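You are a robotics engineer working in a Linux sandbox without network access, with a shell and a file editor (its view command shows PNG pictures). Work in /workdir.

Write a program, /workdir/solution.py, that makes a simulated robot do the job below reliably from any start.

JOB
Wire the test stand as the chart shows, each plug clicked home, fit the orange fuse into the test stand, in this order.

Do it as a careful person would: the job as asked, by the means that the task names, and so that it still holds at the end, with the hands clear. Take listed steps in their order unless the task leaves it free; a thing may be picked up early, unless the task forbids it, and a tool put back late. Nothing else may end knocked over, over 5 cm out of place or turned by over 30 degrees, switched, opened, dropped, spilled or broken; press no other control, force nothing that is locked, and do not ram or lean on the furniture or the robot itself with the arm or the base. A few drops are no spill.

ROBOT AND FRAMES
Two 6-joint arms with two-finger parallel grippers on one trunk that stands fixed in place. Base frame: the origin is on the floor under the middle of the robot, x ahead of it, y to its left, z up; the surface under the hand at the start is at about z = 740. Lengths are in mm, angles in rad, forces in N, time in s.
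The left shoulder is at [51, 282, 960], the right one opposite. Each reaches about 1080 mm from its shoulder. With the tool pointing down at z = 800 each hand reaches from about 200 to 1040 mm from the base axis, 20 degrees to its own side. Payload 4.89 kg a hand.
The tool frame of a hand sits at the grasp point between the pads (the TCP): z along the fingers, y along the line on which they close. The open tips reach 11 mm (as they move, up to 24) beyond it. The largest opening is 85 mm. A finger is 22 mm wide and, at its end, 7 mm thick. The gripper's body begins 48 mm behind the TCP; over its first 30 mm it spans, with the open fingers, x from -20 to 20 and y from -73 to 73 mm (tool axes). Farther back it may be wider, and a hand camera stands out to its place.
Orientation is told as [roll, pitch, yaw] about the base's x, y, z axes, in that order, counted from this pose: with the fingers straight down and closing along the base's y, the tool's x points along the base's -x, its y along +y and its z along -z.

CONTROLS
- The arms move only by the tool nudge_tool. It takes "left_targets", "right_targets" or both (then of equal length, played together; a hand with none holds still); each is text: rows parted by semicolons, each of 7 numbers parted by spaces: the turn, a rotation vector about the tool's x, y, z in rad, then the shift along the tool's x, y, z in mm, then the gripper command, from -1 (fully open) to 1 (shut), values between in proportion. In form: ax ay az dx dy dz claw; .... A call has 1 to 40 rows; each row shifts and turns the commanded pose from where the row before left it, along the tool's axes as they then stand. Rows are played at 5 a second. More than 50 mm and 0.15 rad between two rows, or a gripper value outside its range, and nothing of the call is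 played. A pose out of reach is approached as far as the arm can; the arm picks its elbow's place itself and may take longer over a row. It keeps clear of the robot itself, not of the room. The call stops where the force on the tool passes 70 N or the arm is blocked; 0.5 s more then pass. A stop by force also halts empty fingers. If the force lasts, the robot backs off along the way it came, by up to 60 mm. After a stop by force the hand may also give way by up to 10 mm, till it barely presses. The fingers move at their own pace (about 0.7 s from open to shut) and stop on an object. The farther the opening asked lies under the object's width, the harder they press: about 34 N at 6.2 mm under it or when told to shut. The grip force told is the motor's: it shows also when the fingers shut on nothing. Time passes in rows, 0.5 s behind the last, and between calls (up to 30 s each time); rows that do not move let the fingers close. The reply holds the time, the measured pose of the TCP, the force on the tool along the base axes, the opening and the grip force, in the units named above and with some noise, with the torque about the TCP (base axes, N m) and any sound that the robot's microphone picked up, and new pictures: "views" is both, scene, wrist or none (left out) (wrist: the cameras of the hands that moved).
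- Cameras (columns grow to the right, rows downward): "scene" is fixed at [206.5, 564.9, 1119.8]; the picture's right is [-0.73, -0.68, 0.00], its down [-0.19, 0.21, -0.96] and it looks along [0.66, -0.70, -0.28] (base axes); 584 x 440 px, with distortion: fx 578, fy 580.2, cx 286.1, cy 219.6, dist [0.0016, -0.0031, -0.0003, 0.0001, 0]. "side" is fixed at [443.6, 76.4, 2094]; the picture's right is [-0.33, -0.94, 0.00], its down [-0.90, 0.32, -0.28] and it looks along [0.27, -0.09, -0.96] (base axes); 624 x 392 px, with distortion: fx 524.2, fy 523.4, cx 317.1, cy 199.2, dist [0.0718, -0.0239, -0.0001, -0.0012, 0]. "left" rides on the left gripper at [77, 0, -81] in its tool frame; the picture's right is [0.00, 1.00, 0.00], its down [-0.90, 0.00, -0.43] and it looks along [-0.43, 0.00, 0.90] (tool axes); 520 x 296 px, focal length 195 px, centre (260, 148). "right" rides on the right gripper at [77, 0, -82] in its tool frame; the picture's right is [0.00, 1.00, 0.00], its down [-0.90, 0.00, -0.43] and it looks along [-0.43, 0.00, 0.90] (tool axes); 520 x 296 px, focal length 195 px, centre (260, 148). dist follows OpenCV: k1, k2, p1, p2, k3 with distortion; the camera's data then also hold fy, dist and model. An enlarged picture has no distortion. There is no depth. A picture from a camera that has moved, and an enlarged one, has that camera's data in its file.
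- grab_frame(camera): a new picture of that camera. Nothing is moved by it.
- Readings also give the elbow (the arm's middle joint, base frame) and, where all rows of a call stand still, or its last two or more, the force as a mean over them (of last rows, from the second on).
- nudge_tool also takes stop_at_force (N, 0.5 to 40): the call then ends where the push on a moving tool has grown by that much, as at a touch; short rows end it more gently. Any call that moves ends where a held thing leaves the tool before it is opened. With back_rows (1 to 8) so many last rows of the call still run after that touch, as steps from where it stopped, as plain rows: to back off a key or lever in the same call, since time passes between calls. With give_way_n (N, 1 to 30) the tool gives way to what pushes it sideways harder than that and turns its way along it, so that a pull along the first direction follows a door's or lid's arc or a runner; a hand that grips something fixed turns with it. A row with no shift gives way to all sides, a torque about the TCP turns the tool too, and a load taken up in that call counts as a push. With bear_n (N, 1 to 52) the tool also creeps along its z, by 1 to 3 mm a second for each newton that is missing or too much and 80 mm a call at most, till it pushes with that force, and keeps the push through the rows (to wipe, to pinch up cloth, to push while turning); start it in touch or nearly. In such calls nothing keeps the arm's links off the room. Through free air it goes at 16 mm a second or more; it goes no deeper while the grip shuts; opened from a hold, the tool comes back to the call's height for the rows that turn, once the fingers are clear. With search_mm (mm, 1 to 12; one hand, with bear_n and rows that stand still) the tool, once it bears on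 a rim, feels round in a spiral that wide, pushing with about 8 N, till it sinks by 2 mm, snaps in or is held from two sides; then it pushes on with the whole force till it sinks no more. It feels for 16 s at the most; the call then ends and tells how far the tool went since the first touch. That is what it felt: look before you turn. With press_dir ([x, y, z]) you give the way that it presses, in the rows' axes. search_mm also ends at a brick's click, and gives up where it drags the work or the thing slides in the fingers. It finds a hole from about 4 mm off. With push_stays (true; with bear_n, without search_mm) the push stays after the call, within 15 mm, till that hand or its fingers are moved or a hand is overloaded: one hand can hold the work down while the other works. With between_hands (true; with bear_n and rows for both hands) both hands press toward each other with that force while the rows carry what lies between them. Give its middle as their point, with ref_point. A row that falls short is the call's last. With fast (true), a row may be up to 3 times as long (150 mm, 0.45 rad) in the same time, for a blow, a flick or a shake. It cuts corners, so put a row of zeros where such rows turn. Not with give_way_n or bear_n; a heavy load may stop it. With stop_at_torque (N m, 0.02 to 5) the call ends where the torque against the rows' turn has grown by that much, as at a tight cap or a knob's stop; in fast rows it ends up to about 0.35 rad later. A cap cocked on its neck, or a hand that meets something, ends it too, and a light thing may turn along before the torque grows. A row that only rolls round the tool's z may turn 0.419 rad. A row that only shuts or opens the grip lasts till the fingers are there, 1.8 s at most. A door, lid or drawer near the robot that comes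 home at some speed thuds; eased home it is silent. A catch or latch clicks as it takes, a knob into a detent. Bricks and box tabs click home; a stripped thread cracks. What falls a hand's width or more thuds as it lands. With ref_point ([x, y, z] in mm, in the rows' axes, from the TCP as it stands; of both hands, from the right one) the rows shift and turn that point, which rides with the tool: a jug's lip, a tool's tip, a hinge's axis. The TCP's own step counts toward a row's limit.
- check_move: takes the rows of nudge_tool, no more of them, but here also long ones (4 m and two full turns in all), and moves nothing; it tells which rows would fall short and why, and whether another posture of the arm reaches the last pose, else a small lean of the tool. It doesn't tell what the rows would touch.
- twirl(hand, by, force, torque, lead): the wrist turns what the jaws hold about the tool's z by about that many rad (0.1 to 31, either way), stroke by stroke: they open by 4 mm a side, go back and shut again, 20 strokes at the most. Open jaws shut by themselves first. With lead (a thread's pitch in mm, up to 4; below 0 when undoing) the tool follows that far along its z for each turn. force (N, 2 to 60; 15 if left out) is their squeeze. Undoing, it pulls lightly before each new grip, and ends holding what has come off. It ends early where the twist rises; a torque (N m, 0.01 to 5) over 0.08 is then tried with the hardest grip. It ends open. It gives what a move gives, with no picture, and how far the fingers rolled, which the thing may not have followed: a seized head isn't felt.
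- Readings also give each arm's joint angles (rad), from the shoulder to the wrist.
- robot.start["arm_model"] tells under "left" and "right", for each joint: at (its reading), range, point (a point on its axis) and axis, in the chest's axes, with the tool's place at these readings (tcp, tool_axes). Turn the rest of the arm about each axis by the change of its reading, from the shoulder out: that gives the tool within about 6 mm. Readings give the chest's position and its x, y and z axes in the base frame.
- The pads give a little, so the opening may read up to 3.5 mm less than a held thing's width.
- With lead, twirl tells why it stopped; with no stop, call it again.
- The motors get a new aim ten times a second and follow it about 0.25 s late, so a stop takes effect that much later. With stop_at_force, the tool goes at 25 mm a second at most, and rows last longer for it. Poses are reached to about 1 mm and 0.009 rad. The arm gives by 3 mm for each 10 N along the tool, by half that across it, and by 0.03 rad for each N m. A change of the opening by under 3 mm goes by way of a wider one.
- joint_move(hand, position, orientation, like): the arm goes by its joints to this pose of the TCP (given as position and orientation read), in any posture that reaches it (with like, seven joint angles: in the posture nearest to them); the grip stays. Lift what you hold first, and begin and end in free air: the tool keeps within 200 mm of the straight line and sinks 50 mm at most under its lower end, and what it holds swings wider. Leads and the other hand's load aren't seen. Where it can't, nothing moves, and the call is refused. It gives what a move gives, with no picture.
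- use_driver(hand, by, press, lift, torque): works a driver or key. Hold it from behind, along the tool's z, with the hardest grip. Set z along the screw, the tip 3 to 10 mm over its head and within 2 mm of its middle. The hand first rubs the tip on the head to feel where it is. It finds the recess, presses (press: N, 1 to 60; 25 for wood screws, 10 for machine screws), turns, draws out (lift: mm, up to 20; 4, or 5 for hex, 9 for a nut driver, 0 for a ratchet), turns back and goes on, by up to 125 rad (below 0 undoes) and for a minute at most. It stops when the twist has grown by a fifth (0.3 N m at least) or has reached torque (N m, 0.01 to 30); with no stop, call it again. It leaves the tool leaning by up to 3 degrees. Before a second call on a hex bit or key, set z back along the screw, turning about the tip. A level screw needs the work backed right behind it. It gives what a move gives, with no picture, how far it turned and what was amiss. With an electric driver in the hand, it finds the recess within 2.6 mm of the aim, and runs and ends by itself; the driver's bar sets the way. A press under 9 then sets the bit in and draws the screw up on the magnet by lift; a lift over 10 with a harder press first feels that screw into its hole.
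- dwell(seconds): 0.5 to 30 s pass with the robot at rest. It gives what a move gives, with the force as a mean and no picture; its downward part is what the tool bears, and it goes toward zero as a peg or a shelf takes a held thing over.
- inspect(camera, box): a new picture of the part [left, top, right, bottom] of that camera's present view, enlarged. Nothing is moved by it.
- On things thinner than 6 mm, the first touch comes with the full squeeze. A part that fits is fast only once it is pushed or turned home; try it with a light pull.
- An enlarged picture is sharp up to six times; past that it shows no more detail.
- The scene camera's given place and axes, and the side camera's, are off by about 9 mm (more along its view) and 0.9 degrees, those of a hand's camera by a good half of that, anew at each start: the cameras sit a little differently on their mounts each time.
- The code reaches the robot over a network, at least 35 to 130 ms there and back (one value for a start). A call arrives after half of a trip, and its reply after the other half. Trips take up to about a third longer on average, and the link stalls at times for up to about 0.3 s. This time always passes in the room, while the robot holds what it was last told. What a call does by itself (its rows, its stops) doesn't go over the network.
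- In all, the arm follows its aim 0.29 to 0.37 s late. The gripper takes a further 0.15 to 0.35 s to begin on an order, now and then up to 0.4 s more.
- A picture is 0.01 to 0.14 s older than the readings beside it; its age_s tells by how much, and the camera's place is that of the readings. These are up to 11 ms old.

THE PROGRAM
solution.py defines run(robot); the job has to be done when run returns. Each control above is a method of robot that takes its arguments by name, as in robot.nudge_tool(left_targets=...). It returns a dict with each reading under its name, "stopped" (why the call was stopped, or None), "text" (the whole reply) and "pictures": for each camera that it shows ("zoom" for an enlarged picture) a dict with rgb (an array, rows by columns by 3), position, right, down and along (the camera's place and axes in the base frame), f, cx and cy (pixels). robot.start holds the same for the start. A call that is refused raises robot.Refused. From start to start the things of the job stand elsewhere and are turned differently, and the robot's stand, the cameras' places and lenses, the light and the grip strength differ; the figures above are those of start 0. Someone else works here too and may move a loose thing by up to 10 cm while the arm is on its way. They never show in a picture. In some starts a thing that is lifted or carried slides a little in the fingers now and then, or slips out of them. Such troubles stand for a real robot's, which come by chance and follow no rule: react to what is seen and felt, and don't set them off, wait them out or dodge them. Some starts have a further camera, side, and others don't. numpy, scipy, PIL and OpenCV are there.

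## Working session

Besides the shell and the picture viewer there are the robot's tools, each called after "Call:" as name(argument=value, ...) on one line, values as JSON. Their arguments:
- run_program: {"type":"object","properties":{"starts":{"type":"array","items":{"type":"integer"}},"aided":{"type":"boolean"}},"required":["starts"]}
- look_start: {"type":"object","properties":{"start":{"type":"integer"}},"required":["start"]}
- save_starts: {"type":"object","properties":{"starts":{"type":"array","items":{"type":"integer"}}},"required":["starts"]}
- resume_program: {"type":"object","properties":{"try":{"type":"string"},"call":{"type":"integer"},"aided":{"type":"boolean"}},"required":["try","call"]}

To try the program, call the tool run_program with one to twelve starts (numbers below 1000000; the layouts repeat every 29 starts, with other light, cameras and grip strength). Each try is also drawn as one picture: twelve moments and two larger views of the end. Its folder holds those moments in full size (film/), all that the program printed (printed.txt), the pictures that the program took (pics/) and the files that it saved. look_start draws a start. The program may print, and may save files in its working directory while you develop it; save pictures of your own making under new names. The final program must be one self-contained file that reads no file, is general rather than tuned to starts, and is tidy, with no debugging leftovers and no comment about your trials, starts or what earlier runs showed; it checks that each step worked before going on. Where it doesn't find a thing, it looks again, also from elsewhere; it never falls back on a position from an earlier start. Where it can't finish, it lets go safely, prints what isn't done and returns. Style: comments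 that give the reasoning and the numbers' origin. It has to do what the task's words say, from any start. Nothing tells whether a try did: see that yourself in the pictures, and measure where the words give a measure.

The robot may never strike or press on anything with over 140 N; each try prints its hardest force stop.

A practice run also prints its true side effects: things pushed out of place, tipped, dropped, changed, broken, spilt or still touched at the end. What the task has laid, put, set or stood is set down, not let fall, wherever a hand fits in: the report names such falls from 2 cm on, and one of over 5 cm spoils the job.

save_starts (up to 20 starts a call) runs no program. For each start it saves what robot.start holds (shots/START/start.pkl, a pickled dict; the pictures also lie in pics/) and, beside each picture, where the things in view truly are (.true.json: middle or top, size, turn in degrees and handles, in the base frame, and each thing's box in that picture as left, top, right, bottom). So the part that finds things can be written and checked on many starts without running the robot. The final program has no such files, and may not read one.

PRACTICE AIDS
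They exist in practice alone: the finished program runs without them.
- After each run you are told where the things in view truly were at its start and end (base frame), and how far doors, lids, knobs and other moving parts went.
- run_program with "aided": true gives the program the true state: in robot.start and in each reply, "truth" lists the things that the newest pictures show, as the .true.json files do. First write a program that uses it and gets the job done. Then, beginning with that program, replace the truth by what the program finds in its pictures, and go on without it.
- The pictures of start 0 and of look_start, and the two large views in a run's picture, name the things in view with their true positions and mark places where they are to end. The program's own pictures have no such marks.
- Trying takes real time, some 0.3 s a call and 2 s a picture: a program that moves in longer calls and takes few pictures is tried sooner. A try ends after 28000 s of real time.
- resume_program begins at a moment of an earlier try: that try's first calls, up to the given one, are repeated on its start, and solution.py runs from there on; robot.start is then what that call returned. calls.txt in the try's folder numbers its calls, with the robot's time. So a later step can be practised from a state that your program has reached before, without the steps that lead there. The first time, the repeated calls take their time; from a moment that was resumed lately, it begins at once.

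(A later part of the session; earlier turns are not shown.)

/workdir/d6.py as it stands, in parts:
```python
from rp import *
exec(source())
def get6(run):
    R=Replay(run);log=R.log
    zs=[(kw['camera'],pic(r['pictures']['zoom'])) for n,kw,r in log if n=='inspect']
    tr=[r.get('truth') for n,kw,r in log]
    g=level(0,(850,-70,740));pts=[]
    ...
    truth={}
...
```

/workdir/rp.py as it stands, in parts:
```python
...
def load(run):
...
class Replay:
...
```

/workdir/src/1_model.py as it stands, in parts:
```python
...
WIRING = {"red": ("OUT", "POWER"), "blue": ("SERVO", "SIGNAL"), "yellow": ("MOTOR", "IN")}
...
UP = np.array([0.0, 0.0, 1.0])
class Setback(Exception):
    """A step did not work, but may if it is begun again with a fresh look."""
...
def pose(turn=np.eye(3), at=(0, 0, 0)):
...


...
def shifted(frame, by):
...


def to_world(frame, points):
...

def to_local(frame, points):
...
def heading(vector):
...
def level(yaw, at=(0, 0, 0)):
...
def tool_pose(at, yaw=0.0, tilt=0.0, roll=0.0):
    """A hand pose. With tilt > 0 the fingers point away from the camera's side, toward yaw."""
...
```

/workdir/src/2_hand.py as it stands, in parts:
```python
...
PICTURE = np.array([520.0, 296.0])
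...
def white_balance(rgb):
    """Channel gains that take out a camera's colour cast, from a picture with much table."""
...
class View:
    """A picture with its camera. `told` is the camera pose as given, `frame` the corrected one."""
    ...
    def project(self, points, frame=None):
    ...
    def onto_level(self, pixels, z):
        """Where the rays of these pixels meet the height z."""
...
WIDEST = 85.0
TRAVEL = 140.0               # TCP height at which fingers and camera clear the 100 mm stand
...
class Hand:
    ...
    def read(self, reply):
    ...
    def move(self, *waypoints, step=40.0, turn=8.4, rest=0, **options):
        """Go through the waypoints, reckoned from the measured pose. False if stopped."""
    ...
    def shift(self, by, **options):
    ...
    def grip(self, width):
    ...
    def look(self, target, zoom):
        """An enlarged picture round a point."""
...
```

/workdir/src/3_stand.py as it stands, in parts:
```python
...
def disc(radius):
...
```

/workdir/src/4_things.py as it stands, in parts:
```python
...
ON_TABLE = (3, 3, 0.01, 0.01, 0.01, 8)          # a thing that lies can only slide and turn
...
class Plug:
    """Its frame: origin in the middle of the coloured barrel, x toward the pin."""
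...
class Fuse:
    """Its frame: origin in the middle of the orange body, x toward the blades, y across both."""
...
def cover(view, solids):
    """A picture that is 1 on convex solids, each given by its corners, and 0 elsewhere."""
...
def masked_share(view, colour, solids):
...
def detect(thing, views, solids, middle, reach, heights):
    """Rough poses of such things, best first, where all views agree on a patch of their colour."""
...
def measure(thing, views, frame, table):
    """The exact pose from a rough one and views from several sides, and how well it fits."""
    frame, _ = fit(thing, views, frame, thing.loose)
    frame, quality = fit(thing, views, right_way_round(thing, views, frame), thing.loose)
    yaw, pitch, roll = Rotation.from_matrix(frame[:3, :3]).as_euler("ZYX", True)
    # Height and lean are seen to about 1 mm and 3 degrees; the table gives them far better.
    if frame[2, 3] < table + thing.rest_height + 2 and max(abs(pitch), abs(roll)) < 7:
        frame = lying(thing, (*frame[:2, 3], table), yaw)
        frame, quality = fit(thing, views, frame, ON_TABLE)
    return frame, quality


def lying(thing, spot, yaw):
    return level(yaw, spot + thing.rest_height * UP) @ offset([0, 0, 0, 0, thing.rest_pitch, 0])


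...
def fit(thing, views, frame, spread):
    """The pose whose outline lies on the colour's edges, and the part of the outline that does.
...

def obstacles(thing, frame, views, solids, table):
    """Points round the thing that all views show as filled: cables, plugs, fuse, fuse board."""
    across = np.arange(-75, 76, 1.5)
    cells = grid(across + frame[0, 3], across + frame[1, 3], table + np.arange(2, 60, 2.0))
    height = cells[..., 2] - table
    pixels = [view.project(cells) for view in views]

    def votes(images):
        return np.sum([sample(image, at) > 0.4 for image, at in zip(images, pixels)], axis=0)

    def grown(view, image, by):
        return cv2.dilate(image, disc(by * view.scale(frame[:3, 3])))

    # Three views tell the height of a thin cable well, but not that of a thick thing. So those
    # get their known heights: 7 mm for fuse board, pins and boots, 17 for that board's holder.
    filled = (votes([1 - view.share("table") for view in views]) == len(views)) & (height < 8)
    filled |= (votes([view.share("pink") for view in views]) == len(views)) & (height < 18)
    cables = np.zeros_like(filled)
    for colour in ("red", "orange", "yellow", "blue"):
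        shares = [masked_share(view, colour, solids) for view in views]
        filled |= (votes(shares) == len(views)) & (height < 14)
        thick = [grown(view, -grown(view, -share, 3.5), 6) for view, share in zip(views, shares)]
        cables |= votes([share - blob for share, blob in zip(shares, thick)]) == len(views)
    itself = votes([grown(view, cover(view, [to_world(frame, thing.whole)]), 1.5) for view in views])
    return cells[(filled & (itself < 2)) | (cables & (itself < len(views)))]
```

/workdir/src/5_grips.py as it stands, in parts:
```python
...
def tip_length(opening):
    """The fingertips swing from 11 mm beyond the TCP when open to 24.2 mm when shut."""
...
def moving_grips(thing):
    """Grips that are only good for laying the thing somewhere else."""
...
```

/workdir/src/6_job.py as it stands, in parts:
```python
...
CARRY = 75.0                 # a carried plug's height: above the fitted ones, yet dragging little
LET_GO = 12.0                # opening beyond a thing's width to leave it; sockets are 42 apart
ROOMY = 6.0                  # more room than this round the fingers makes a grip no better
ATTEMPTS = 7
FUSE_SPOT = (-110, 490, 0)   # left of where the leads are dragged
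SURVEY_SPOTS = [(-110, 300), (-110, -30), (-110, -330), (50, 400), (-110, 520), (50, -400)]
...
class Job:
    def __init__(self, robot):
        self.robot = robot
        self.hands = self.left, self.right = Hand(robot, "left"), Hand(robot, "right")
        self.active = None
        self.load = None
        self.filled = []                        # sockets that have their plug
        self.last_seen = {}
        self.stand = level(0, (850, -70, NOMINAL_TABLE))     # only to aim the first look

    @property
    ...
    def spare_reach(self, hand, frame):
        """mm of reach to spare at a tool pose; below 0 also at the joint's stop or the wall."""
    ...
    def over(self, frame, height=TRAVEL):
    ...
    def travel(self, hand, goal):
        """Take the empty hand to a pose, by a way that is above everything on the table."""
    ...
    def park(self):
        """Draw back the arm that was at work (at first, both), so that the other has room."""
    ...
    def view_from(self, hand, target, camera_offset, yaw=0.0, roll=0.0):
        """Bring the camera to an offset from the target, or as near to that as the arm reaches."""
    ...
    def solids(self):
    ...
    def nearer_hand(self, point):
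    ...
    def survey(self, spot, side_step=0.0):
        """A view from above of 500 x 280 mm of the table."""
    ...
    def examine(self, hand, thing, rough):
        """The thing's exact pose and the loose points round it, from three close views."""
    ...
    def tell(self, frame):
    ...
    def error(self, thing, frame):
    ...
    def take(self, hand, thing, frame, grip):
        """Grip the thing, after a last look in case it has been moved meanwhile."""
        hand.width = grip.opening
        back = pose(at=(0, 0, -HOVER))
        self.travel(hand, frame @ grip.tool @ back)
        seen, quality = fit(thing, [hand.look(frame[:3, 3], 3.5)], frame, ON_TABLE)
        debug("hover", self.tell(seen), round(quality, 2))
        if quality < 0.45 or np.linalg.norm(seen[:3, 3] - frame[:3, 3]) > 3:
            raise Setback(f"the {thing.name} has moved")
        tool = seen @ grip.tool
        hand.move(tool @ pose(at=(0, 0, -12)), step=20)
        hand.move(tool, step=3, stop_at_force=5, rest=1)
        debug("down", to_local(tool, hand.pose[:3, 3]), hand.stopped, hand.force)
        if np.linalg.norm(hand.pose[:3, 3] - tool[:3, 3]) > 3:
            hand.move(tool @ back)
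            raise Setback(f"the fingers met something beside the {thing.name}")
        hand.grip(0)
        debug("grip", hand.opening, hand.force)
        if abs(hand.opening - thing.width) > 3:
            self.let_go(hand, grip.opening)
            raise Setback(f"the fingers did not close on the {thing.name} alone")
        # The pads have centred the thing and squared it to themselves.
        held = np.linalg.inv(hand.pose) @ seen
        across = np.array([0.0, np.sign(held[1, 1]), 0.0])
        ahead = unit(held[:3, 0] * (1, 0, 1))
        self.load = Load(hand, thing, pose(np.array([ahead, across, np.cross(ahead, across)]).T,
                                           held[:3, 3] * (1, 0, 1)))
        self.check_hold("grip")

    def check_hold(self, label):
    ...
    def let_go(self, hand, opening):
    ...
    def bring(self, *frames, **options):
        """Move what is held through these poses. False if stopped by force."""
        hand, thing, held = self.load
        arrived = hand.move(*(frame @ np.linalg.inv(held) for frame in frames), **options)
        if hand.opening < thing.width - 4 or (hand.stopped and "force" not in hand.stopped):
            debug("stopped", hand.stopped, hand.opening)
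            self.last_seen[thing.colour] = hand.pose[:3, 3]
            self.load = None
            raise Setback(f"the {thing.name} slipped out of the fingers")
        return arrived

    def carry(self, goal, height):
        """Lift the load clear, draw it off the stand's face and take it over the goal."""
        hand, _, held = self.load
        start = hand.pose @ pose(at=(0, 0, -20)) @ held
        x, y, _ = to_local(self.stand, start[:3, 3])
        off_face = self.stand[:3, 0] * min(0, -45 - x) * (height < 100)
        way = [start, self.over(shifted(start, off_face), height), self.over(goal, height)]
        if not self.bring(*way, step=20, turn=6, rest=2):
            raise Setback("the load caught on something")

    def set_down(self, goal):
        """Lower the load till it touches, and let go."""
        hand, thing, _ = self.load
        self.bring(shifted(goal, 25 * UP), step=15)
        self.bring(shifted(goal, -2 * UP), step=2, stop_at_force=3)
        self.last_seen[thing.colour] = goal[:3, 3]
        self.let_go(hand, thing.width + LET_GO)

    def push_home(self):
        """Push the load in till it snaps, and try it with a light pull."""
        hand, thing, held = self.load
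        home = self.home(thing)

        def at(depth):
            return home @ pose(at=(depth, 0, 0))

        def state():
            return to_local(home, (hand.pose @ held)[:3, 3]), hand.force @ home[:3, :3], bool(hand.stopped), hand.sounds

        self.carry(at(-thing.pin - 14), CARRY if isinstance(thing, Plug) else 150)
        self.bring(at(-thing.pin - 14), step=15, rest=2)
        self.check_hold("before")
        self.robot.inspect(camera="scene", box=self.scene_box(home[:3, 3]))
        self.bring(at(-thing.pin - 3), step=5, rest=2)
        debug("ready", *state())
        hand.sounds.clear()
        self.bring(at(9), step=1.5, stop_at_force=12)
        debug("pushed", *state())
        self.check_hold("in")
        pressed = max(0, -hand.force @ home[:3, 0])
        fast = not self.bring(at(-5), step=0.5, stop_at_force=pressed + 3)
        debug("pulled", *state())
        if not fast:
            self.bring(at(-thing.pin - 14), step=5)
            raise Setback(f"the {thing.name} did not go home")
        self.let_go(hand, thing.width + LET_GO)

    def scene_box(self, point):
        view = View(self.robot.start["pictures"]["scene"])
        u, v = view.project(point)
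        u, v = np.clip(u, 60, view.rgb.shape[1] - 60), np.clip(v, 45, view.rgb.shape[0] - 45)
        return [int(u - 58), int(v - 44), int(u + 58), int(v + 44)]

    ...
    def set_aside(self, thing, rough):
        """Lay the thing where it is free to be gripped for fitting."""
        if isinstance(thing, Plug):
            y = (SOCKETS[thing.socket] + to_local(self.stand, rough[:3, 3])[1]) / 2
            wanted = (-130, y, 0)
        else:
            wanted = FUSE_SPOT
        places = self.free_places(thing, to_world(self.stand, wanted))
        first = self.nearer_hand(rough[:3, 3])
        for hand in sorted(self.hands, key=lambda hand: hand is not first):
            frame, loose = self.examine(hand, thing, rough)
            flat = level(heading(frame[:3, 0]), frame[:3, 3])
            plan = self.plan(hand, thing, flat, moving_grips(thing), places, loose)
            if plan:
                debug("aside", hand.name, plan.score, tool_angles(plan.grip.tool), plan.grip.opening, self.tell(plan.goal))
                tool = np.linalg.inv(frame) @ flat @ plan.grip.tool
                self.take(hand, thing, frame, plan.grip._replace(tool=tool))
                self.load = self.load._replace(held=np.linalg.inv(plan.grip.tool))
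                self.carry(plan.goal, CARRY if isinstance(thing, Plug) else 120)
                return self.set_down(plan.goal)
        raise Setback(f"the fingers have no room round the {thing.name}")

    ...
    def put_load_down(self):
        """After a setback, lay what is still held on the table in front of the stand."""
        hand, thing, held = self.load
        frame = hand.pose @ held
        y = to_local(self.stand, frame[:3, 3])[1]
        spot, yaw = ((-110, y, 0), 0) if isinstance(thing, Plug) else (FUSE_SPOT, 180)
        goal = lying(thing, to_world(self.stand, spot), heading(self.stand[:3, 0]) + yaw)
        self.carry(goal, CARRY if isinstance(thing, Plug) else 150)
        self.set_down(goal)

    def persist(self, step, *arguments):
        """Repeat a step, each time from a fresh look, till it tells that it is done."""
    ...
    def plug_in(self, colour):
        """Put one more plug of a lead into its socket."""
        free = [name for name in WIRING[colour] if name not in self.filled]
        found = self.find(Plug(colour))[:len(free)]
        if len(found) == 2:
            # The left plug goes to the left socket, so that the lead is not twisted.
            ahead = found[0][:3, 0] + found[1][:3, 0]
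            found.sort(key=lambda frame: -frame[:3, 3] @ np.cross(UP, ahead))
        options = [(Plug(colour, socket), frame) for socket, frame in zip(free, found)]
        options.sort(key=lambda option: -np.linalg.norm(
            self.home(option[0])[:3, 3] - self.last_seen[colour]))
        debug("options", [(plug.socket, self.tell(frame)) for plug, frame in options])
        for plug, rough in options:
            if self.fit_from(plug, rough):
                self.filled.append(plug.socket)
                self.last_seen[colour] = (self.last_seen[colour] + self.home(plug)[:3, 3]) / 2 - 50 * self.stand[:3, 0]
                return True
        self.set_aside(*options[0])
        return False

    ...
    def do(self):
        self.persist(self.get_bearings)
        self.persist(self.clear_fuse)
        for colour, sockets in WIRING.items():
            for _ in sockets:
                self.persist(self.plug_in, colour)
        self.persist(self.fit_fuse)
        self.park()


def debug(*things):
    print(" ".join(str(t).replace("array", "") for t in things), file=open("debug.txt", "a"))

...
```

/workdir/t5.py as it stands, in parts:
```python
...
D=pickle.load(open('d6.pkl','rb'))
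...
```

View /workdir/v/m.png

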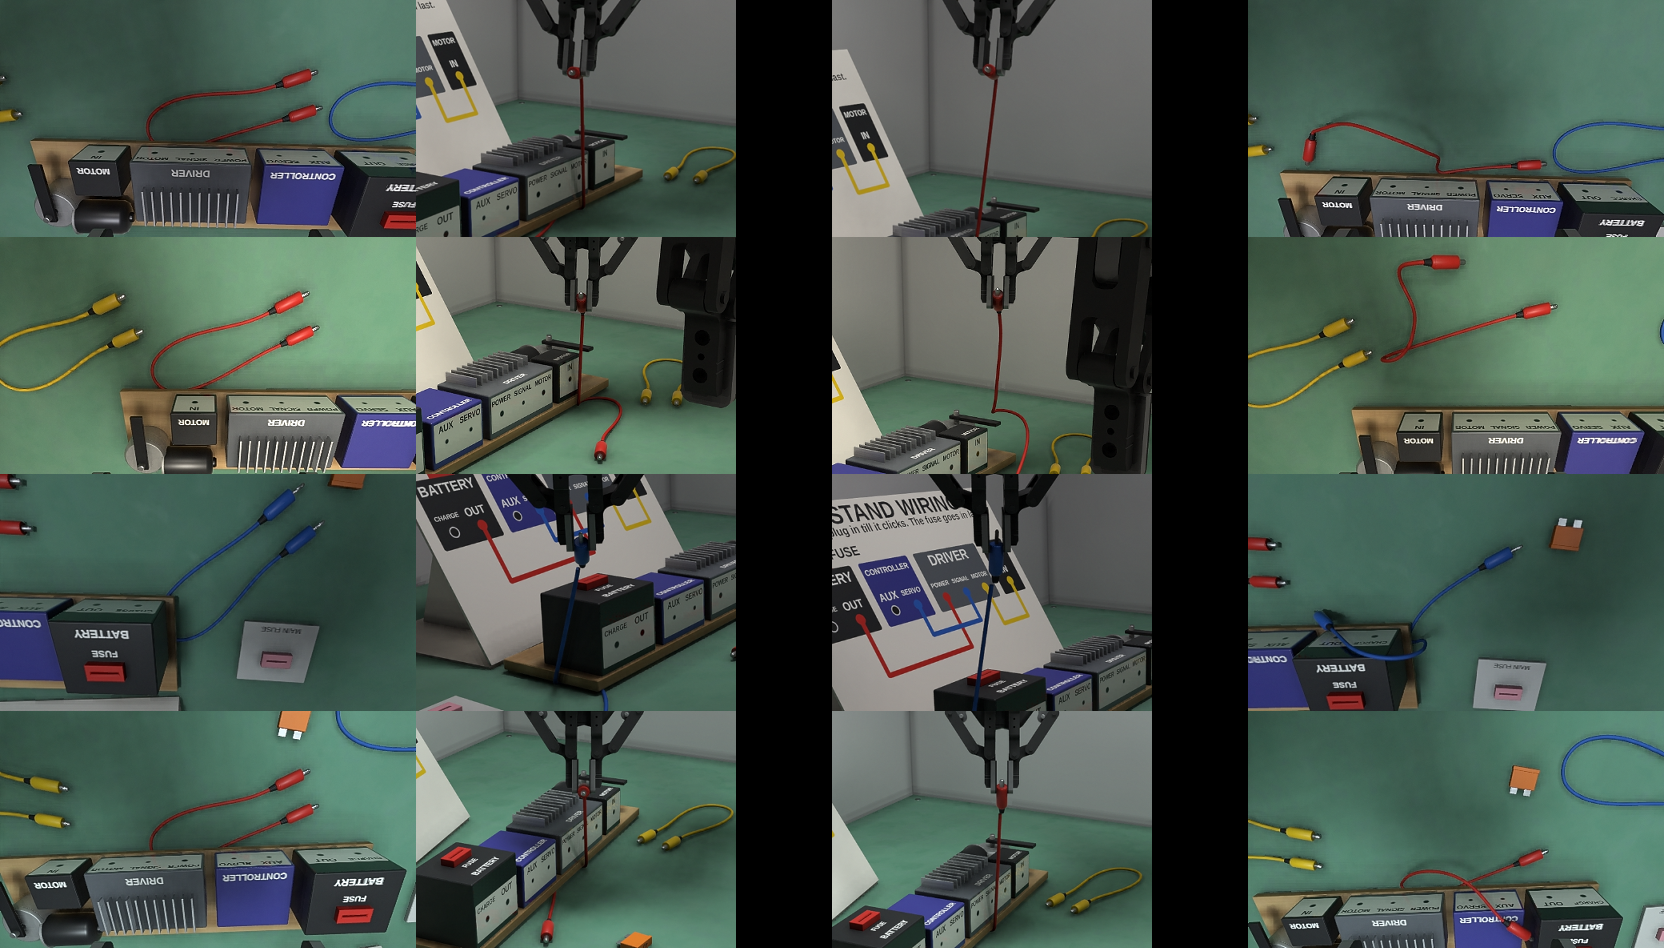

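```bash
cd /workdir && python3 - <<'E'
s=open('src/4_things.py').read()
old=s[s.index('    yaw, pitch, roll = Rotation.from_matrix(frame[:3, :3]).as_euler("ZYX"'):s.index('def lying(')]
s=s.replace(old,'''    # Height and lean are seen to about 1 mm and 3 degrees only; the table gives them far better.
    flat, flat_quality = fit(
        thing, views, lying(thing, (*frame[:2, 3], table), heading(frame[:3, 0])), ON_TABLE)
    if frame[2, 3] < flat[2, 3] + 2.5 and flat_quality > 0.85 * quality:
        return flat, flat_quality
    return frame, quality


''')
s=s.replace('''def obstacles(''','''def runs_under(view, colour, plugs, solids):
    """Whether the cables of both plugs end at the stand without meeting."""
    scale = view.scale(plugs[0][:3, 3])
    lead = (masked_share(view, colour, solids) > 0.3).astype(np.uint8)
    ends = view.project([to_world(plug, [(0, 0, 0), (-32, 0, -3)]) for plug in plugs]).astype(int)
    for middle, behind_boot in ends:
        cv2.line(lead, middle, behind_boot, 1, int(6 * scale))
    _, labels = cv2.connectedComponents(cv2.dilate(lead, disc(1)))
    parts = {labels[row, column] for column, row in np.clip(ends[:, 0], 0, PICTURE.astype(int) - 1)}
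    at_stand = set(labels[cv2.dilate(cover(view, solids), disc(5 * scale)) > 0])
    return len(parts) == 2 and parts <= at_stand


def obstacles(''')
open('src/4_things.py','w').write(s)

s=open('src/6_job.py').read()
old=s[s.index('    def carry(self'):s.index('    def set_down(')]
s=s.replace(old,'''    def carry(self, goal):
        """Lift the load clear, draw it off the stand's face and take it over the goal."""
        hand, thing, held = self.load
        start = hand.pose @ pose(at=(0, 0, -20)) @ held
        if isinstance(thing, Plug):
            off_face = self.stand[:3, 0] * min(0, -45 - to_local(self.stand, start[:3, 3])[0])
            way = [start, self.over(shifted(start, off_face), CARRY), self.over(goal, CARRY)]
        else:
            way = [start, self.over(start, TRAVEL), self.over(goal, TRAVEL)]
        # A free lead drags with under 1 N; it takes 9 N to pull out a plug or shift the stand.
        if not self.bring(*way, step=10, turn=8, stop_at_force=4 if isinstance(thing, Plug) else 0):
            self.caught.add(thing.colour)
            raise Setback(f"the {thing.colour} lead caught on something")

''')
old=s[s.index('        self.carry(at(-thing.pin - 14), CARRY'):s.index('    def scene_box')]
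s=s.replace(old,'''        if to_local(home, (hand.pose @ held)[:3, 3]) @ (1, 1, 1) ** 1 is not None:
            self.carry(at(-thing.pin - 14))
        self.bring(at(-thing.pin - 14), step=15, rest=2)
        self.check_hold("before")
        self.robot.inspect(camera="scene", box=self.scene_box(home[:3, 3]))
        self.bring(at(-thing.pin - 3), step=5, rest=2)
        debug("ready", *state())
        hand.sounds.clear()
        for force in (14, 20, 26):
            # The arm gives by 0.3 mm a newton, so it is sent that much beyond home.
            self.bring(at(0.3 * force), step=1.5, stop_at_force=force)
            debug("pushed", *state())
            depth = to_local(home, (hand.pose @ held)[:3, 3])[0]
            if hand.sounds or depth < 2 - thing.pin:
                break
        fast = bool(hand.sounds) or (isinstance(thing, Fuse) and depth > -1.5)
        if not fast:
            self.bring(at(-thing.pin - 14), step=5)
            raise Setback(f"the {thing.name} did not go home")
        hand.shift(home[:3, 0] * 0.3 * min(0, hand.force @ home[:3, 0]))
        self.let_go(hand, thing.width + LET_GO)

    def gap(self, thing):
        """By how much the thing looks to be short of home, or None if it isn't there."""
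        home = self.home(thing)
        hand = self.nearer_hand(home[:3, 3])
        yaw = heading(self.stand[:3, 0])
        away = (-110, 0, 170) if isinstance(thing, Plug) else (-170, 0, 110)
        self.view_from(hand, home[:3, 3], to_world(level(yaw), away), yaw)
        frame, quality = fit(thing, [hand.look(home[:3, 3], 3.5)], home, (4, 1, 0.1, 0.01, 0.5, 1))
        debug("gap", thing.name, to_local(home, frame[:3, 3]), round(quality, 2), self.error(thing, frame))
        return -to_local(home, frame[:3, 3])[0] if quality > 0.5 else None

    def free_lead(self, plug, found):
        """Draw a lead out from under the stand, while the other hand raises that a little."""
        y = np.mean([to_local(self.stand, frame[:3, 3])[1] for frame in found])
        hand, helper = self.hands if y > BATTERY[1] + 20 else self.hands[::-1]
        yaw = heading(self.stand[:3, 0])
        for rough in found:
            frame, loose = self.examine(hand, plug, rough)
            place = lying(plug, to_world(self.stand, (-170, y + 100 * hand.side, 0)), yaw)
            grips = [grip for grip in moving_grips(plug) if grip.tool[0, 0] < 0]
            plan = self.plan(hand, plug, frame, grips, [place], loose)
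            if plan:
                break
        else:
            raise Setback(f"the fingers have no room round the {plug.name}")
        self.take(hand, plug, frame, plan.grip)
        front = level(yaw, to_world(self.stand, (-150, y, 45)))
        turned = level(yaw, frame[:3, 3] + 45 * UP - 30 * self.stand[:3, 0])
        self.bring(shifted(frame, 30 * UP), turned, front, step=10, stop_at_force=3)
        debug("front", self.tell(hand.pose), hand.force, hand.stopped)
        # The helper leans to its own side, as far as it must to reach.
        for tilt in (20, 28, 36, 44):
            tips = tool_pose(to_world(self.stand, BATTERY), yaw + 90 * helper.side, -tilt)
            hold = tips @ pose(at=(0, 0, -tip_length(72)))
            if self.spare_reach(helper, hold) > 12:
                break
        else:
            raise Setback("the battery is out of reach")
        self.active, helper.width = helper, WIDEST
        try:
            self.travel(helper, shifted(hold, 55 * UP))
            if not helper.move(hold, step=5, stop_at_force=6):
                raise Setback("the fingers met something beside the battery")
            helper.grip(0)
            helper.shift(14 * UP, step=3, rest=2)
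            debug("lifted", tilt, to_local(self.stand, helper.pose[:3, 3]) - to_local(self.stand, hold[:3, 3]), helper.force, helper.opening)
            freed = self.bring(level(yaw, to_world(self.stand, (-190, y, 200))), step=10,
                               stop_at_force=9)
            debug("drawn", self.tell(hand.pose), hand.force, hand.stopped)
            self.robot.grab_frame(camera="scene")
        finally:
            if helper.width < WIDEST:
                helper.shift(-14 * UP, step=2)
                helper.grip(WIDEST)
            helper.shift(55 * UP)
            self.park()
            self.active = hand
        if not freed:
            raise Setback(f"the {plug.colour} lead is still caught")
        self.caught.discard(plug.colour)
        self.set_down(place)

''')
s=s.replace('''        if to_local(home, (hand.pose @ held)[:3, 3]) @ (1, 1, 1) ** 1 is not None:
            self.carry(at(-thing.pin - 14))
''','''        self.carry(at(-thing.pin - 14))
''')
s=s.replace("self.carry(plan.goal, CARRY if isinstance(thing, Plug) else 120)","self.carry(plan.goal)")
s=s.replace('''        self.carry(goal, CARRY if isinstance(thing, Plug) else 150)
        self.set_down(goal)
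''','''        if thing.colour in self.caught:
            goal = self.load_origin
        self.bring(self.over(frame, CARRY), self.over(goal, CARRY if isinstance(thing, Plug) else TRAVEL), step=15)
        self.set_down(goal)
''')
s=s.replace('''        self.check_hold("grip")''','''        self.load_origin = seen
        self.check_hold("grip")''')
s=s.replace('''        if len(found) == 2:
''','''        if len(found) == 2 and colour not in self.looked_under:
            self.looked_under.add(colour)
            view = self.survey(np.mean([to_world(frame, (-80, 0, 0)) for frame in found], axis=0))
            if runs_under(view, colour, found, self.solids()):
                self.caught.add(colour)
        if colour in self.caught:
            self.free_lead(Plug(colour), found)
            return False
        if len(found) == 2:
''')
s=s.replace('''        self.last_seen = {}
''','''        self.last_seen = {}
        self.caught, self.looked_under = set(), set()       # colours of leads
''')
s=s.replace('''        self.persist(self.fit_fuse)
''','''        self.persist(self.fit_fuse)
        for colour, sockets in WIRING.items():
            for socket in sockets:
                self.gap(Plug(colour, socket))
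        self.gap(Fuse())
''')
s=s.replace('''            self.last_seen[thing.colour] = hand.pose[:3, 3]
''','''            self.last_seen[thing.colour] = hand.pose[:3, 3].copy()
''')
s=s.replace('''        arrived = hand.move(*(frame @ np.linalg.inv(held) for frame in frames), **options)''','''        options = {name: value for name, value in options.items() if value}
        arrived = hand.move(*(frame @ np.linalg.inv(held) for frame in frames), **options)''')
s=s.replace('''ATTEMPTS = 7''','''ATTEMPTS = 7
BATTERY = (36, 182, 72)      # where the stand is gripped: the battery is 72 mm deep''')
s=s.replace('''        if not self.bring(*way''','''        if not self.bring(*way''')
open('src/6_job.py','w').write(s)
E
cat > t9.py <<'E'
from t5 import *
for k in sorted(D):
    d=D[k];R=Replay(f'runs/006_start{k}');G={c:white_balance(R.start['pictures'][c]['rgb']) for c in('left','right')}
    V=[View(p,f,G[c]) for c,p,f in d['pics'][:4]];st=d['stand'];S=solids(st);tb=st[2,3];o=[]
    for c,v in (('yellow',V[0]),('red',V[1]),('blue',V[3])):
        F=detect(Plug(c),[v],S,v.onto_level(np.array([260.,148.]),tb),(160,270),[tb+6.5])
        o.append((len(F),runs_under(v,c,F[:2],S) if len(F)>1 else None))
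    print(k,o)
import json
class Rb: pass
for i in range(29):
    r=Rb();r.start=pickle.load(open(f'/workdir/shots/{i}/start.pkl','rb'));J=Job(r)
    st=[t for f in glob.glob(f'shots/{i}/pics/*.true.json') for j in [json.load(open(f))] for t in (j if isinstance(j,list) else j['things']) if t['name']=='test stand'][0]
    yaw=st['yaw']+90;J.stand=level(yaw,(*st['centre'][:2],740))@pose(at=(-61,0,0))
    print(i,[[round(J.spare_reach(h,tool_pose(to_world(J.stand,BATTERY),yaw+90*h.side,-t)@pose(at=(0,0,-16)))) for t in (20,28,36,44)] for h in J.hands],end='; ')
E
python3 t9.py
```

```text
0 [(2, False), (2, False), (2, False)]
5 [(2, False), (2, False), (2, False)]
7 [(2, False), (2, False), (2, False)]
8 [(2, False), (2, False), (2, False)]
9 [(2, False), (2, False), (2, False)]
12 [(2, False), (2, False), (2, False)]
16 [(2, False), (2, False), (2, True)]
18 [(2, False), (2, False), (2, False)]
20 [(2, False), (2, False), (2, False)]
23 [(2, False), (2, False), (2, False)]
25 [(2, False), (2, False), (2, False)]
27 [(2, False), (2, False), (2, False)]
0 [[61, 71, 79, 85], [-17, -1, 13, 24]]; 1 [[86, 93, 99, 104], [-22, -4, 11, 23]]; 2 [[61, 70, 78, 83], [-4, 13, 28, 40]]; 3 [[30, 42, 52, 61], [18, 33, 45, 55]]; 4 [[76, 83, 88, 92], [-28, -10, 6, 18]]; 5 [[67, 70, 72, 72], [-58, -38, -21, -7]]; 6 [[56, 65, 73, 80], [-22, -6, 8, 19]]; 7 [[66, 79, 91, 100], [33, 47, 58, 68]]; 8 [[8, 19, 27, 34], [-16, -1, 12, 23]]; 9 [[56, 65, 73, 78], [-5, 12, 26, 38]]; 10 [[87, 99, 110, 118], [-2, 12, 24, 34]]; 11 [[49, 58, 65, 71], [-16, 1, 15, 27]]; 12 [[35, 47, 58, 66], [-28, -15, -3, 6]]; 13 [[87, 99, 109, 117], [26, 41, 54, 65]]; 14 [[50, 58, 65, 70], [-6, 11, 26, 37]]; 15 [[63, 72, 79, 84], [-24, -8, 7, 19]]; 16 [[72, 82, 90, 96], [13, 30, 44, 56]]; 17 [[77, 89, 100, 108], [28, 43,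 56, 66]]; 18 [[32, 44, 55, 64], [28, 42, 54, 64]]; 19 [[56, 69, 80, 89], [13, 27, 39, 49]]; 20 [[99, 112, 123, 132], [13, 27, 39, 50]]; 21 [[92, 101, 108, 113], [-25, -8, 7, 18]]; 22 [[47, 59, 70, 78], [17, 31, 44, 54]]; 23 [[81, 92, 102, 109], [-4, 12, 25, 36]]; 24 [[59, 66, 72, 77], [-32, -15, 0, 12]]; 25 [[75, 86, 95, 102], [-2, 13, 27, 38]]; 26 [[100, 111, 121, 129], [-7, 8, 21, 32]]; 27 [[69, 74, 78, 80], [-32, -13, 3, 16]]; 28 [[106, 112, 116, 118], [-38, -20, -3, 10]]; 
```

```bash
cd /workdir && ls && wc -l src/*.py && cat src/1_model.py src/2_hand.py
```

```text
base.py
build.sh
cal0.pkl
d6.pkl
d6.py
dev_rec.py
e1.py
e2.py
g2.py
g3.py
g4.py
g5.py
geo.py
ls.py
mont.py
pics
rp.py
runs
shots
solution.py
src
start0
stats.py
t1.py
t2.py
t3.py
t4.py
t5.py
t6.py
t7.py
t8.py
t9.py
v
  113 src/1_model.py
  178 src/2_hand.py
   80 src/3_stand.py
  233 src/4_things.py
   64 src/5_grips.py
  550 src/6_job.py
 1218 total
"""Wire the test stand as its chart shows, then fit the orange fuse.

The painted sockets of the stand serve as a target that fixes both the stand's place and the
mounts of the hand cameras. Each plug, and last the fuse, is then measured from three sides,
gripped where the fingers are free, measured again in the hand, pushed home and tried with a
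light pull. What can't be gripped as it lies is first moved to where it can.

Lengths are in mm, forces in N, angles in degrees unless rad is said. Poses are 4 x 4 matrices.
"""
from collections import namedtuple
from itertools import combinations, product

import cv2
import numpy as np
from scipy.optimize import least_squares
from scipy.spatial.transform import Rotation

# ---- The things, as measured in enlarged pictures ----------------------------------------------
# Stand frame: origin on the table under the middle of the socket face, x into the stand,
# y to the left, z up.
NOMINAL_TABLE = 740.0
SOCKETS = {"CHARGE": 203.0, "OUT": 161.0, "AUX": 103.0, "SERVO": 63.0,
           "POWER": 7.0, "SIGNAL": -35.0, "MOTOR": -77.0, "IN": -137.0}
SOCKET_Z = 42.1
HOLES = np.array([[0.0, y, SOCKET_Z] for y in SOCKETS.values()])
HOLDER = np.array([46.2, 182.0, 100.0])      # middle of the slot's mouth; the slot runs along y
STAND_BOXES = [((-3, -235, 0), (122, 235, 16)),         # board
               ((0, 138, 16), (72, 226, 91)),           # battery
               ((38, 165, 91), (55, 199, 100)),         # fuse holder
               ((0, -163, 16), (90, 124, 70)),          # controller, driver, motor terminal
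               ((25, -90, 70), (90, 20, 88)),           # cooling fins
               ((0, -230, 16), (120, -95, 85))]         # motor and its lever
CHART_BOXES = [((140, -300, 0), (400, 300, 100)), ((190, -300, 0), (400, 300, 290))]
WIRING = {"red": ("OUT", "POWER"), "blue": ("SERVO", "SIGNAL"), "yellow": ("MOTOR", "IN")}
WALL_Y = -580.0                                         # the table ends at a wall on the right
UP = np.array([0.0, 0.0, 1.0])


class Setback(Exception):
    """A step did not work, but may if it is begun again with a fresh look."""


class GiveUp(Exception):
    """The job can't be finished."""


# ---- Geometry ----------------------------------------------------------------------------------
def pose(turn=np.eye(3), at=(0, 0, 0)):
    result = np.eye(4)
    result[:3, :3], result[:3, 3] = turn, at
    return result


def offset(six):
    """The pose of a shift (mm) and a rotation vector (degrees)."""
    return pose(Rotation.from_rotvec(np.array(six[3:], float), degrees=True).as_matrix(), six[:3])


def shifted(frame, by):
    return pose(frame[:3, :3], frame[:3, 3] + by)


def to_world(frame, points):
    return np.asarray(points, float) @ frame[:3, :3].T + frame[:3, 3]


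def to_local(frame, points):
    return (np.asarray(points, float) - frame[:3, 3]) @ frame[:3, :3]


def unit(vector):
    return vector / np.linalg.norm(vector, axis=-1, keepdims=True)


def wrap(angle):
    return (angle + 180.0) % 360.0 - 180.0


def heading(vector):
    return np.degrees(np.arctan2(vector[1], vector[0]))


def level(yaw, at=(0, 0, 0)):
    return offset([*at, 0, 0, yaw])


FINGERS_DOWN = np.diag([-1.0, 1.0, -1.0])


def tool_pose(at, yaw=0.0, tilt=0.0, roll=0.0):
    """A hand pose. With tilt > 0 the fingers point away from the camera's side, toward yaw."""
    turn = Rotation.from_euler("xyz", [roll, -tilt, yaw], degrees=True).as_matrix()
    return pose(turn @ FINGERS_DOWN, at)


def tool_angles(frame):
    roll, pitch, yaw = Rotation.from_matrix(frame[:3, :3] @ FINGERS_DOWN).as_euler("xyz", True)
    return np.array([yaw, -pitch, roll])


def grid(*axes):
    return np.stack(np.meshgrid(*axes, indexing="ij"), -1)


def corners(low, high):
    return np.array(list(product(*zip(low, high))), float)


def box_distance(points, low, high):
    """Distance of points from a box along its worst axis; below 0 inside."""
    return np.maximum(np.subtract(low, points), points - np.asarray(high)).max(-1)


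# ---- Pictures ----------------------------------------------------------------------------------
PICTURE = np.array([520.0, 296.0])
CLEAR_ROWS = 176             # the open fingers fill a hand camera's picture below this row
AIM_ROW_ANGLE = 14.0         # so targets are put this far above the optical axis
TABLE_GREEN = np.array([0.69, 1.0, 0.85])       # the table's colour under white light
# Hue, its tolerance, and the saturation half-way between the table's and the thing's own.
COLOURS = {"red": (2, 12, 0.55), "orange": (23, 9, 0.58), "yellow": (52, 12, 0.55),
           "blue": (215, 15, 0.55), "pink": (345, 12, 0.22), "table": (150, 35, 0.17)}


def white_balance(rgb):
    """Channel gains that take out a camera's colour cast, from a picture with much table."""
    red, green, blue = np.moveaxis(np.asarray(rgb, float), -1, 0)
    table = (red + blue < 1.7 * green) & (green > 25)       # the table has 1.54, any grey 2
    return TABLE_GREEN / np.median(rgb[table] / green[table, None], axis=0)


class View:
    """A picture with its camera. `told` is the camera pose as given, `frame` the corrected one."""

    def __init__(self, picture, fix=np.eye(4), gains=1.0):
        axes = Rotation.from_matrix(np.array([picture[k] for k in ("right", "down", "along")]).T)
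        self.told = pose(axes.as_matrix(), picture["position"])
        self.frame = self.told @ fix
        self.f = picture["f"]
        self.centre = np.array([picture["cx"], picture["cy"]]) - 0.5    # pixel middles are whole
        self.rgb = (picture["rgb"] * gains).astype(np.float32)
        self.grey = self.rgb.mean(-1)

    def share(self, colour):
        """For each pixel, from 0 to 1, how surely it has this colour, in light or shade."""
        smooth = cv2.GaussianBlur(self.rgb, (0, 0), 0.8)
        hue, saturation, value = cv2.split(cv2.cvtColor(smooth, cv2.COLOR_RGB2HSV))
        saturation *= value / (value + 3)           # near black, colour is only grain
        middle, tolerance, least = COLOURS[colour]
        return (np.clip(0.5 + (tolerance - np.abs(wrap(hue - middle))) / 6, 0, 1)
                * np.clip(0.5 + 2.5 * (saturation / least - 1), 0, 1))

    def project(self, points, frame=None):
        local = to_local(self.frame if frame is None else frame, points)
        return self.centre + self.f * local[..., :2] / np.maximum(local[..., 2:], 1.0)

    def onto_level(self, pixels, z):
        """Where the rays of these pixels meet the height z."""
        flat = (pixels - self.centre) / self.f
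        rays = np.concatenate([flat, np.ones_like(flat[..., :1])], -1) @ self.frame[:3, :3].T
        return self.frame[:3, 3] + rays * (z - self.frame[2, 3]) / rays[..., 2:]

    def scale(self, point):
        """Pixels per mm at a point."""
        return self.f / to_local(self.frame, point)[2]

    def sample(self, image, points, outside=0.0):
        return sample(image, self.project(points), outside)


def sample(image, pixels, outside=0.0):
    maps = pixels.reshape(pixels.shape[0], -1, 2).astype(np.float32)
    values = cv2.remap(image, maps, None, cv2.INTER_LINEAR, borderValue=(outside,) * 3)
    return values.reshape(pixels.shape[:-1] + image.shape[2:])


# ---- An arm with its hand and camera -----------------------------------------------------------
WIDEST = 85.0
TRAVEL = 140.0               # TCP height at which fingers and camera clear the 100 mm stand
MAX_ROWS = 40
SETTLE = 4                   # still rows until the arm has stopped creeping, before a picture


class Hand:
    def __init__(self, robot, name):
        self.robot, self.name = robot, name
        self.side = 1 if name == "left" else -1
        self.width = WIDEST                     # the opening asked for
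        self.sounds = []
        self.read(robot.start)
        self.fix = np.eye(4)                    # told camera pose -> true one
        self.gains = white_balance(robot.start["pictures"][name]["rgb"])
        view = View(robot.start["pictures"][name])
        self.mount = np.linalg.inv(self.pose) @ view.told
        self.f = view.f
        self.measure_arm(robot.start["arm_model"][name], robot.start["chest position"])

    def measure_arm(self, model, chest):
        """Link lengths of this arm, whose shoulder, elbow and first wrist axes are parallel."""
        base, shoulder, _, elbow, wrist1, wrist2, wrist3 = np.array(model["point"]) + chest
        across, toward = np.array(model["axis"][1]), np.array(model["axis"][5])
        self.base = base
        self.long_arm = sum(np.linalg.norm(np.cross(link, across))
                            for link in (elbow - shoulder, wrist1 - elbow))
        self.sideways = (wrist2 - base) @ across
        self.wrist_link = abs((wrist3 - wrist2) @ toward)
        self.tool_link = abs((np.add(model["tcp"], chest) - wrist2) @ np.array(model["axis"][6]))
        self.spin_limit = np.degrees(model["range"][6][1])

    def read(self, reply):
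        roll, pitch, yaw = np.degrees(reply[self.name + "_orientation"])
        self.pose = tool_pose(reply[self.name + "_position"], yaw, -pitch, roll)
        self.force = np.array(reply[self.name + "_ft_force"], float)
        self.opening = reply[self.name + "_opening"]
        self.stopped = reply["stopped"]
        self.sounds += [line for line in reply["text"].splitlines() if line.startswith("heard")]

    def posture(self, frame):
        """For a tool pose: mm of reach to spare, the last joint's angle, the first wrist joint."""
        wrist = frame[:3, 3] - self.tool_link * frame[:3, 2] - self.base
        pan = np.arctan2(wrist[1], wrist[0]) - np.arcsin(self.sideways / np.hypot(*wrist[:2]))
        across = np.array([-np.sin(pan), np.cos(pan), 0.0])
        link = unit(np.cross(frame[:3, 2], across))
        first = wrist - self.wrist_link * link - self.sideways * across
        spin = np.degrees(np.arctan2(-frame[:3, 1] @ link, -frame[:3, 0] @ link))
        return self.long_arm - np.linalg.norm(first), spin, self.base + first

    def angles(self, frame):
        """Yaw, tilt and roll, with the yaw unwrapped so that a turn keeps off the joint's stop."""
        angles, spin = tool_angles(frame), self.posture(frame)[1]
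        angles[0] = spin + wrap(angles[0] - spin)
        return angles

    def rows(self, waypoints, step, turn):
        claw = 1.0 - 2.0 * self.width / WIDEST
        rows, last = [], self.pose
        for goal in waypoints:
            first, final = (np.r_[p[:3, 3], self.angles(p)] for p in (last, goal))
            way = final - first
            count = max(1, np.linalg.norm(way[:3]) / step, np.abs(way[3:]).sum() / turn)
            for state in np.linspace(first, final, int(np.ceil(count)) + 1)[1:]:
                here = tool_pose(state[:3], *state[3:])
                change = np.linalg.inv(last) @ here
                rows.append([*Rotation.from_matrix(change[:3, :3]).as_rotvec(),
                             *change[:3, 3], claw])
                last = here
        return rows

    def move(self, *waypoints, step=40.0, turn=8.4, rest=0, **options):
        """Go through the waypoints, reckoned from the measured pose. False if stopped."""
        rows = self.rows(waypoints, step, turn)
        rows += [[0.0] * 6 + [1.0 - 2.0 * self.width / WIDEST]] * rest
        for first in range(0, len(rows), MAX_ROWS):
            text = ";".join(" ".join(f"{v:.5f}" for v in row) for row in rows[first:][:MAX_ROWS])
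            self.read(self.robot.nudge_tool(**{self.name + "_targets": text}, **options))
            if self.stopped:
                return False
        return True

    def shift(self, by, **options):
        return self.move(shifted(self.pose, by), **options)

    def grip(self, width):
        self.width = width
        self.move(rest=1)

    def camera(self):
        return self.pose @ self.mount @ self.fix

    def look(self, target, zoom):
        """An enlarged picture round a point."""
        local = to_local(self.camera(), target)
        size = PICTURE / zoom
        middle = PICTURE / 2 + self.f * local[:2] / max(local[2], 1.0)
        corner = np.clip(middle - size / 2, 0, PICTURE - size)
        box = [int(v) for v in (*corner, *(corner + size))]
        reply = self.robot.inspect(camera=self.name, box=box)
        return View(reply["pictures"]["zoom"], self.fix, self.gains)

    def pose_at(self, view):
        """The tool pose by the camera's place, which agrees with the pictures to 0.1 mm."""
        return view.told @ np.linalg.inv(self.mount)

    def aim(self, camera_at, target, yaw=0.0, roll=0.0):
        """The tool pose that puts the camera at a place, with the target clear of the fingers."""
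        ahead = to_local(level(yaw, camera_at), target)
        built_in = np.degrees(np.arcsin(-self.mount[0, 2]))
        tilt = np.degrees(np.arctan2(ahead[0], -ahead[2])) + AIM_ROW_ANGLE - built_in
        frame = tool_pose((0, 0, 0), yaw, tilt, roll)
        return shifted(frame, camera_at - frame[:3, :3] @ self.mount[:3, 3])
```

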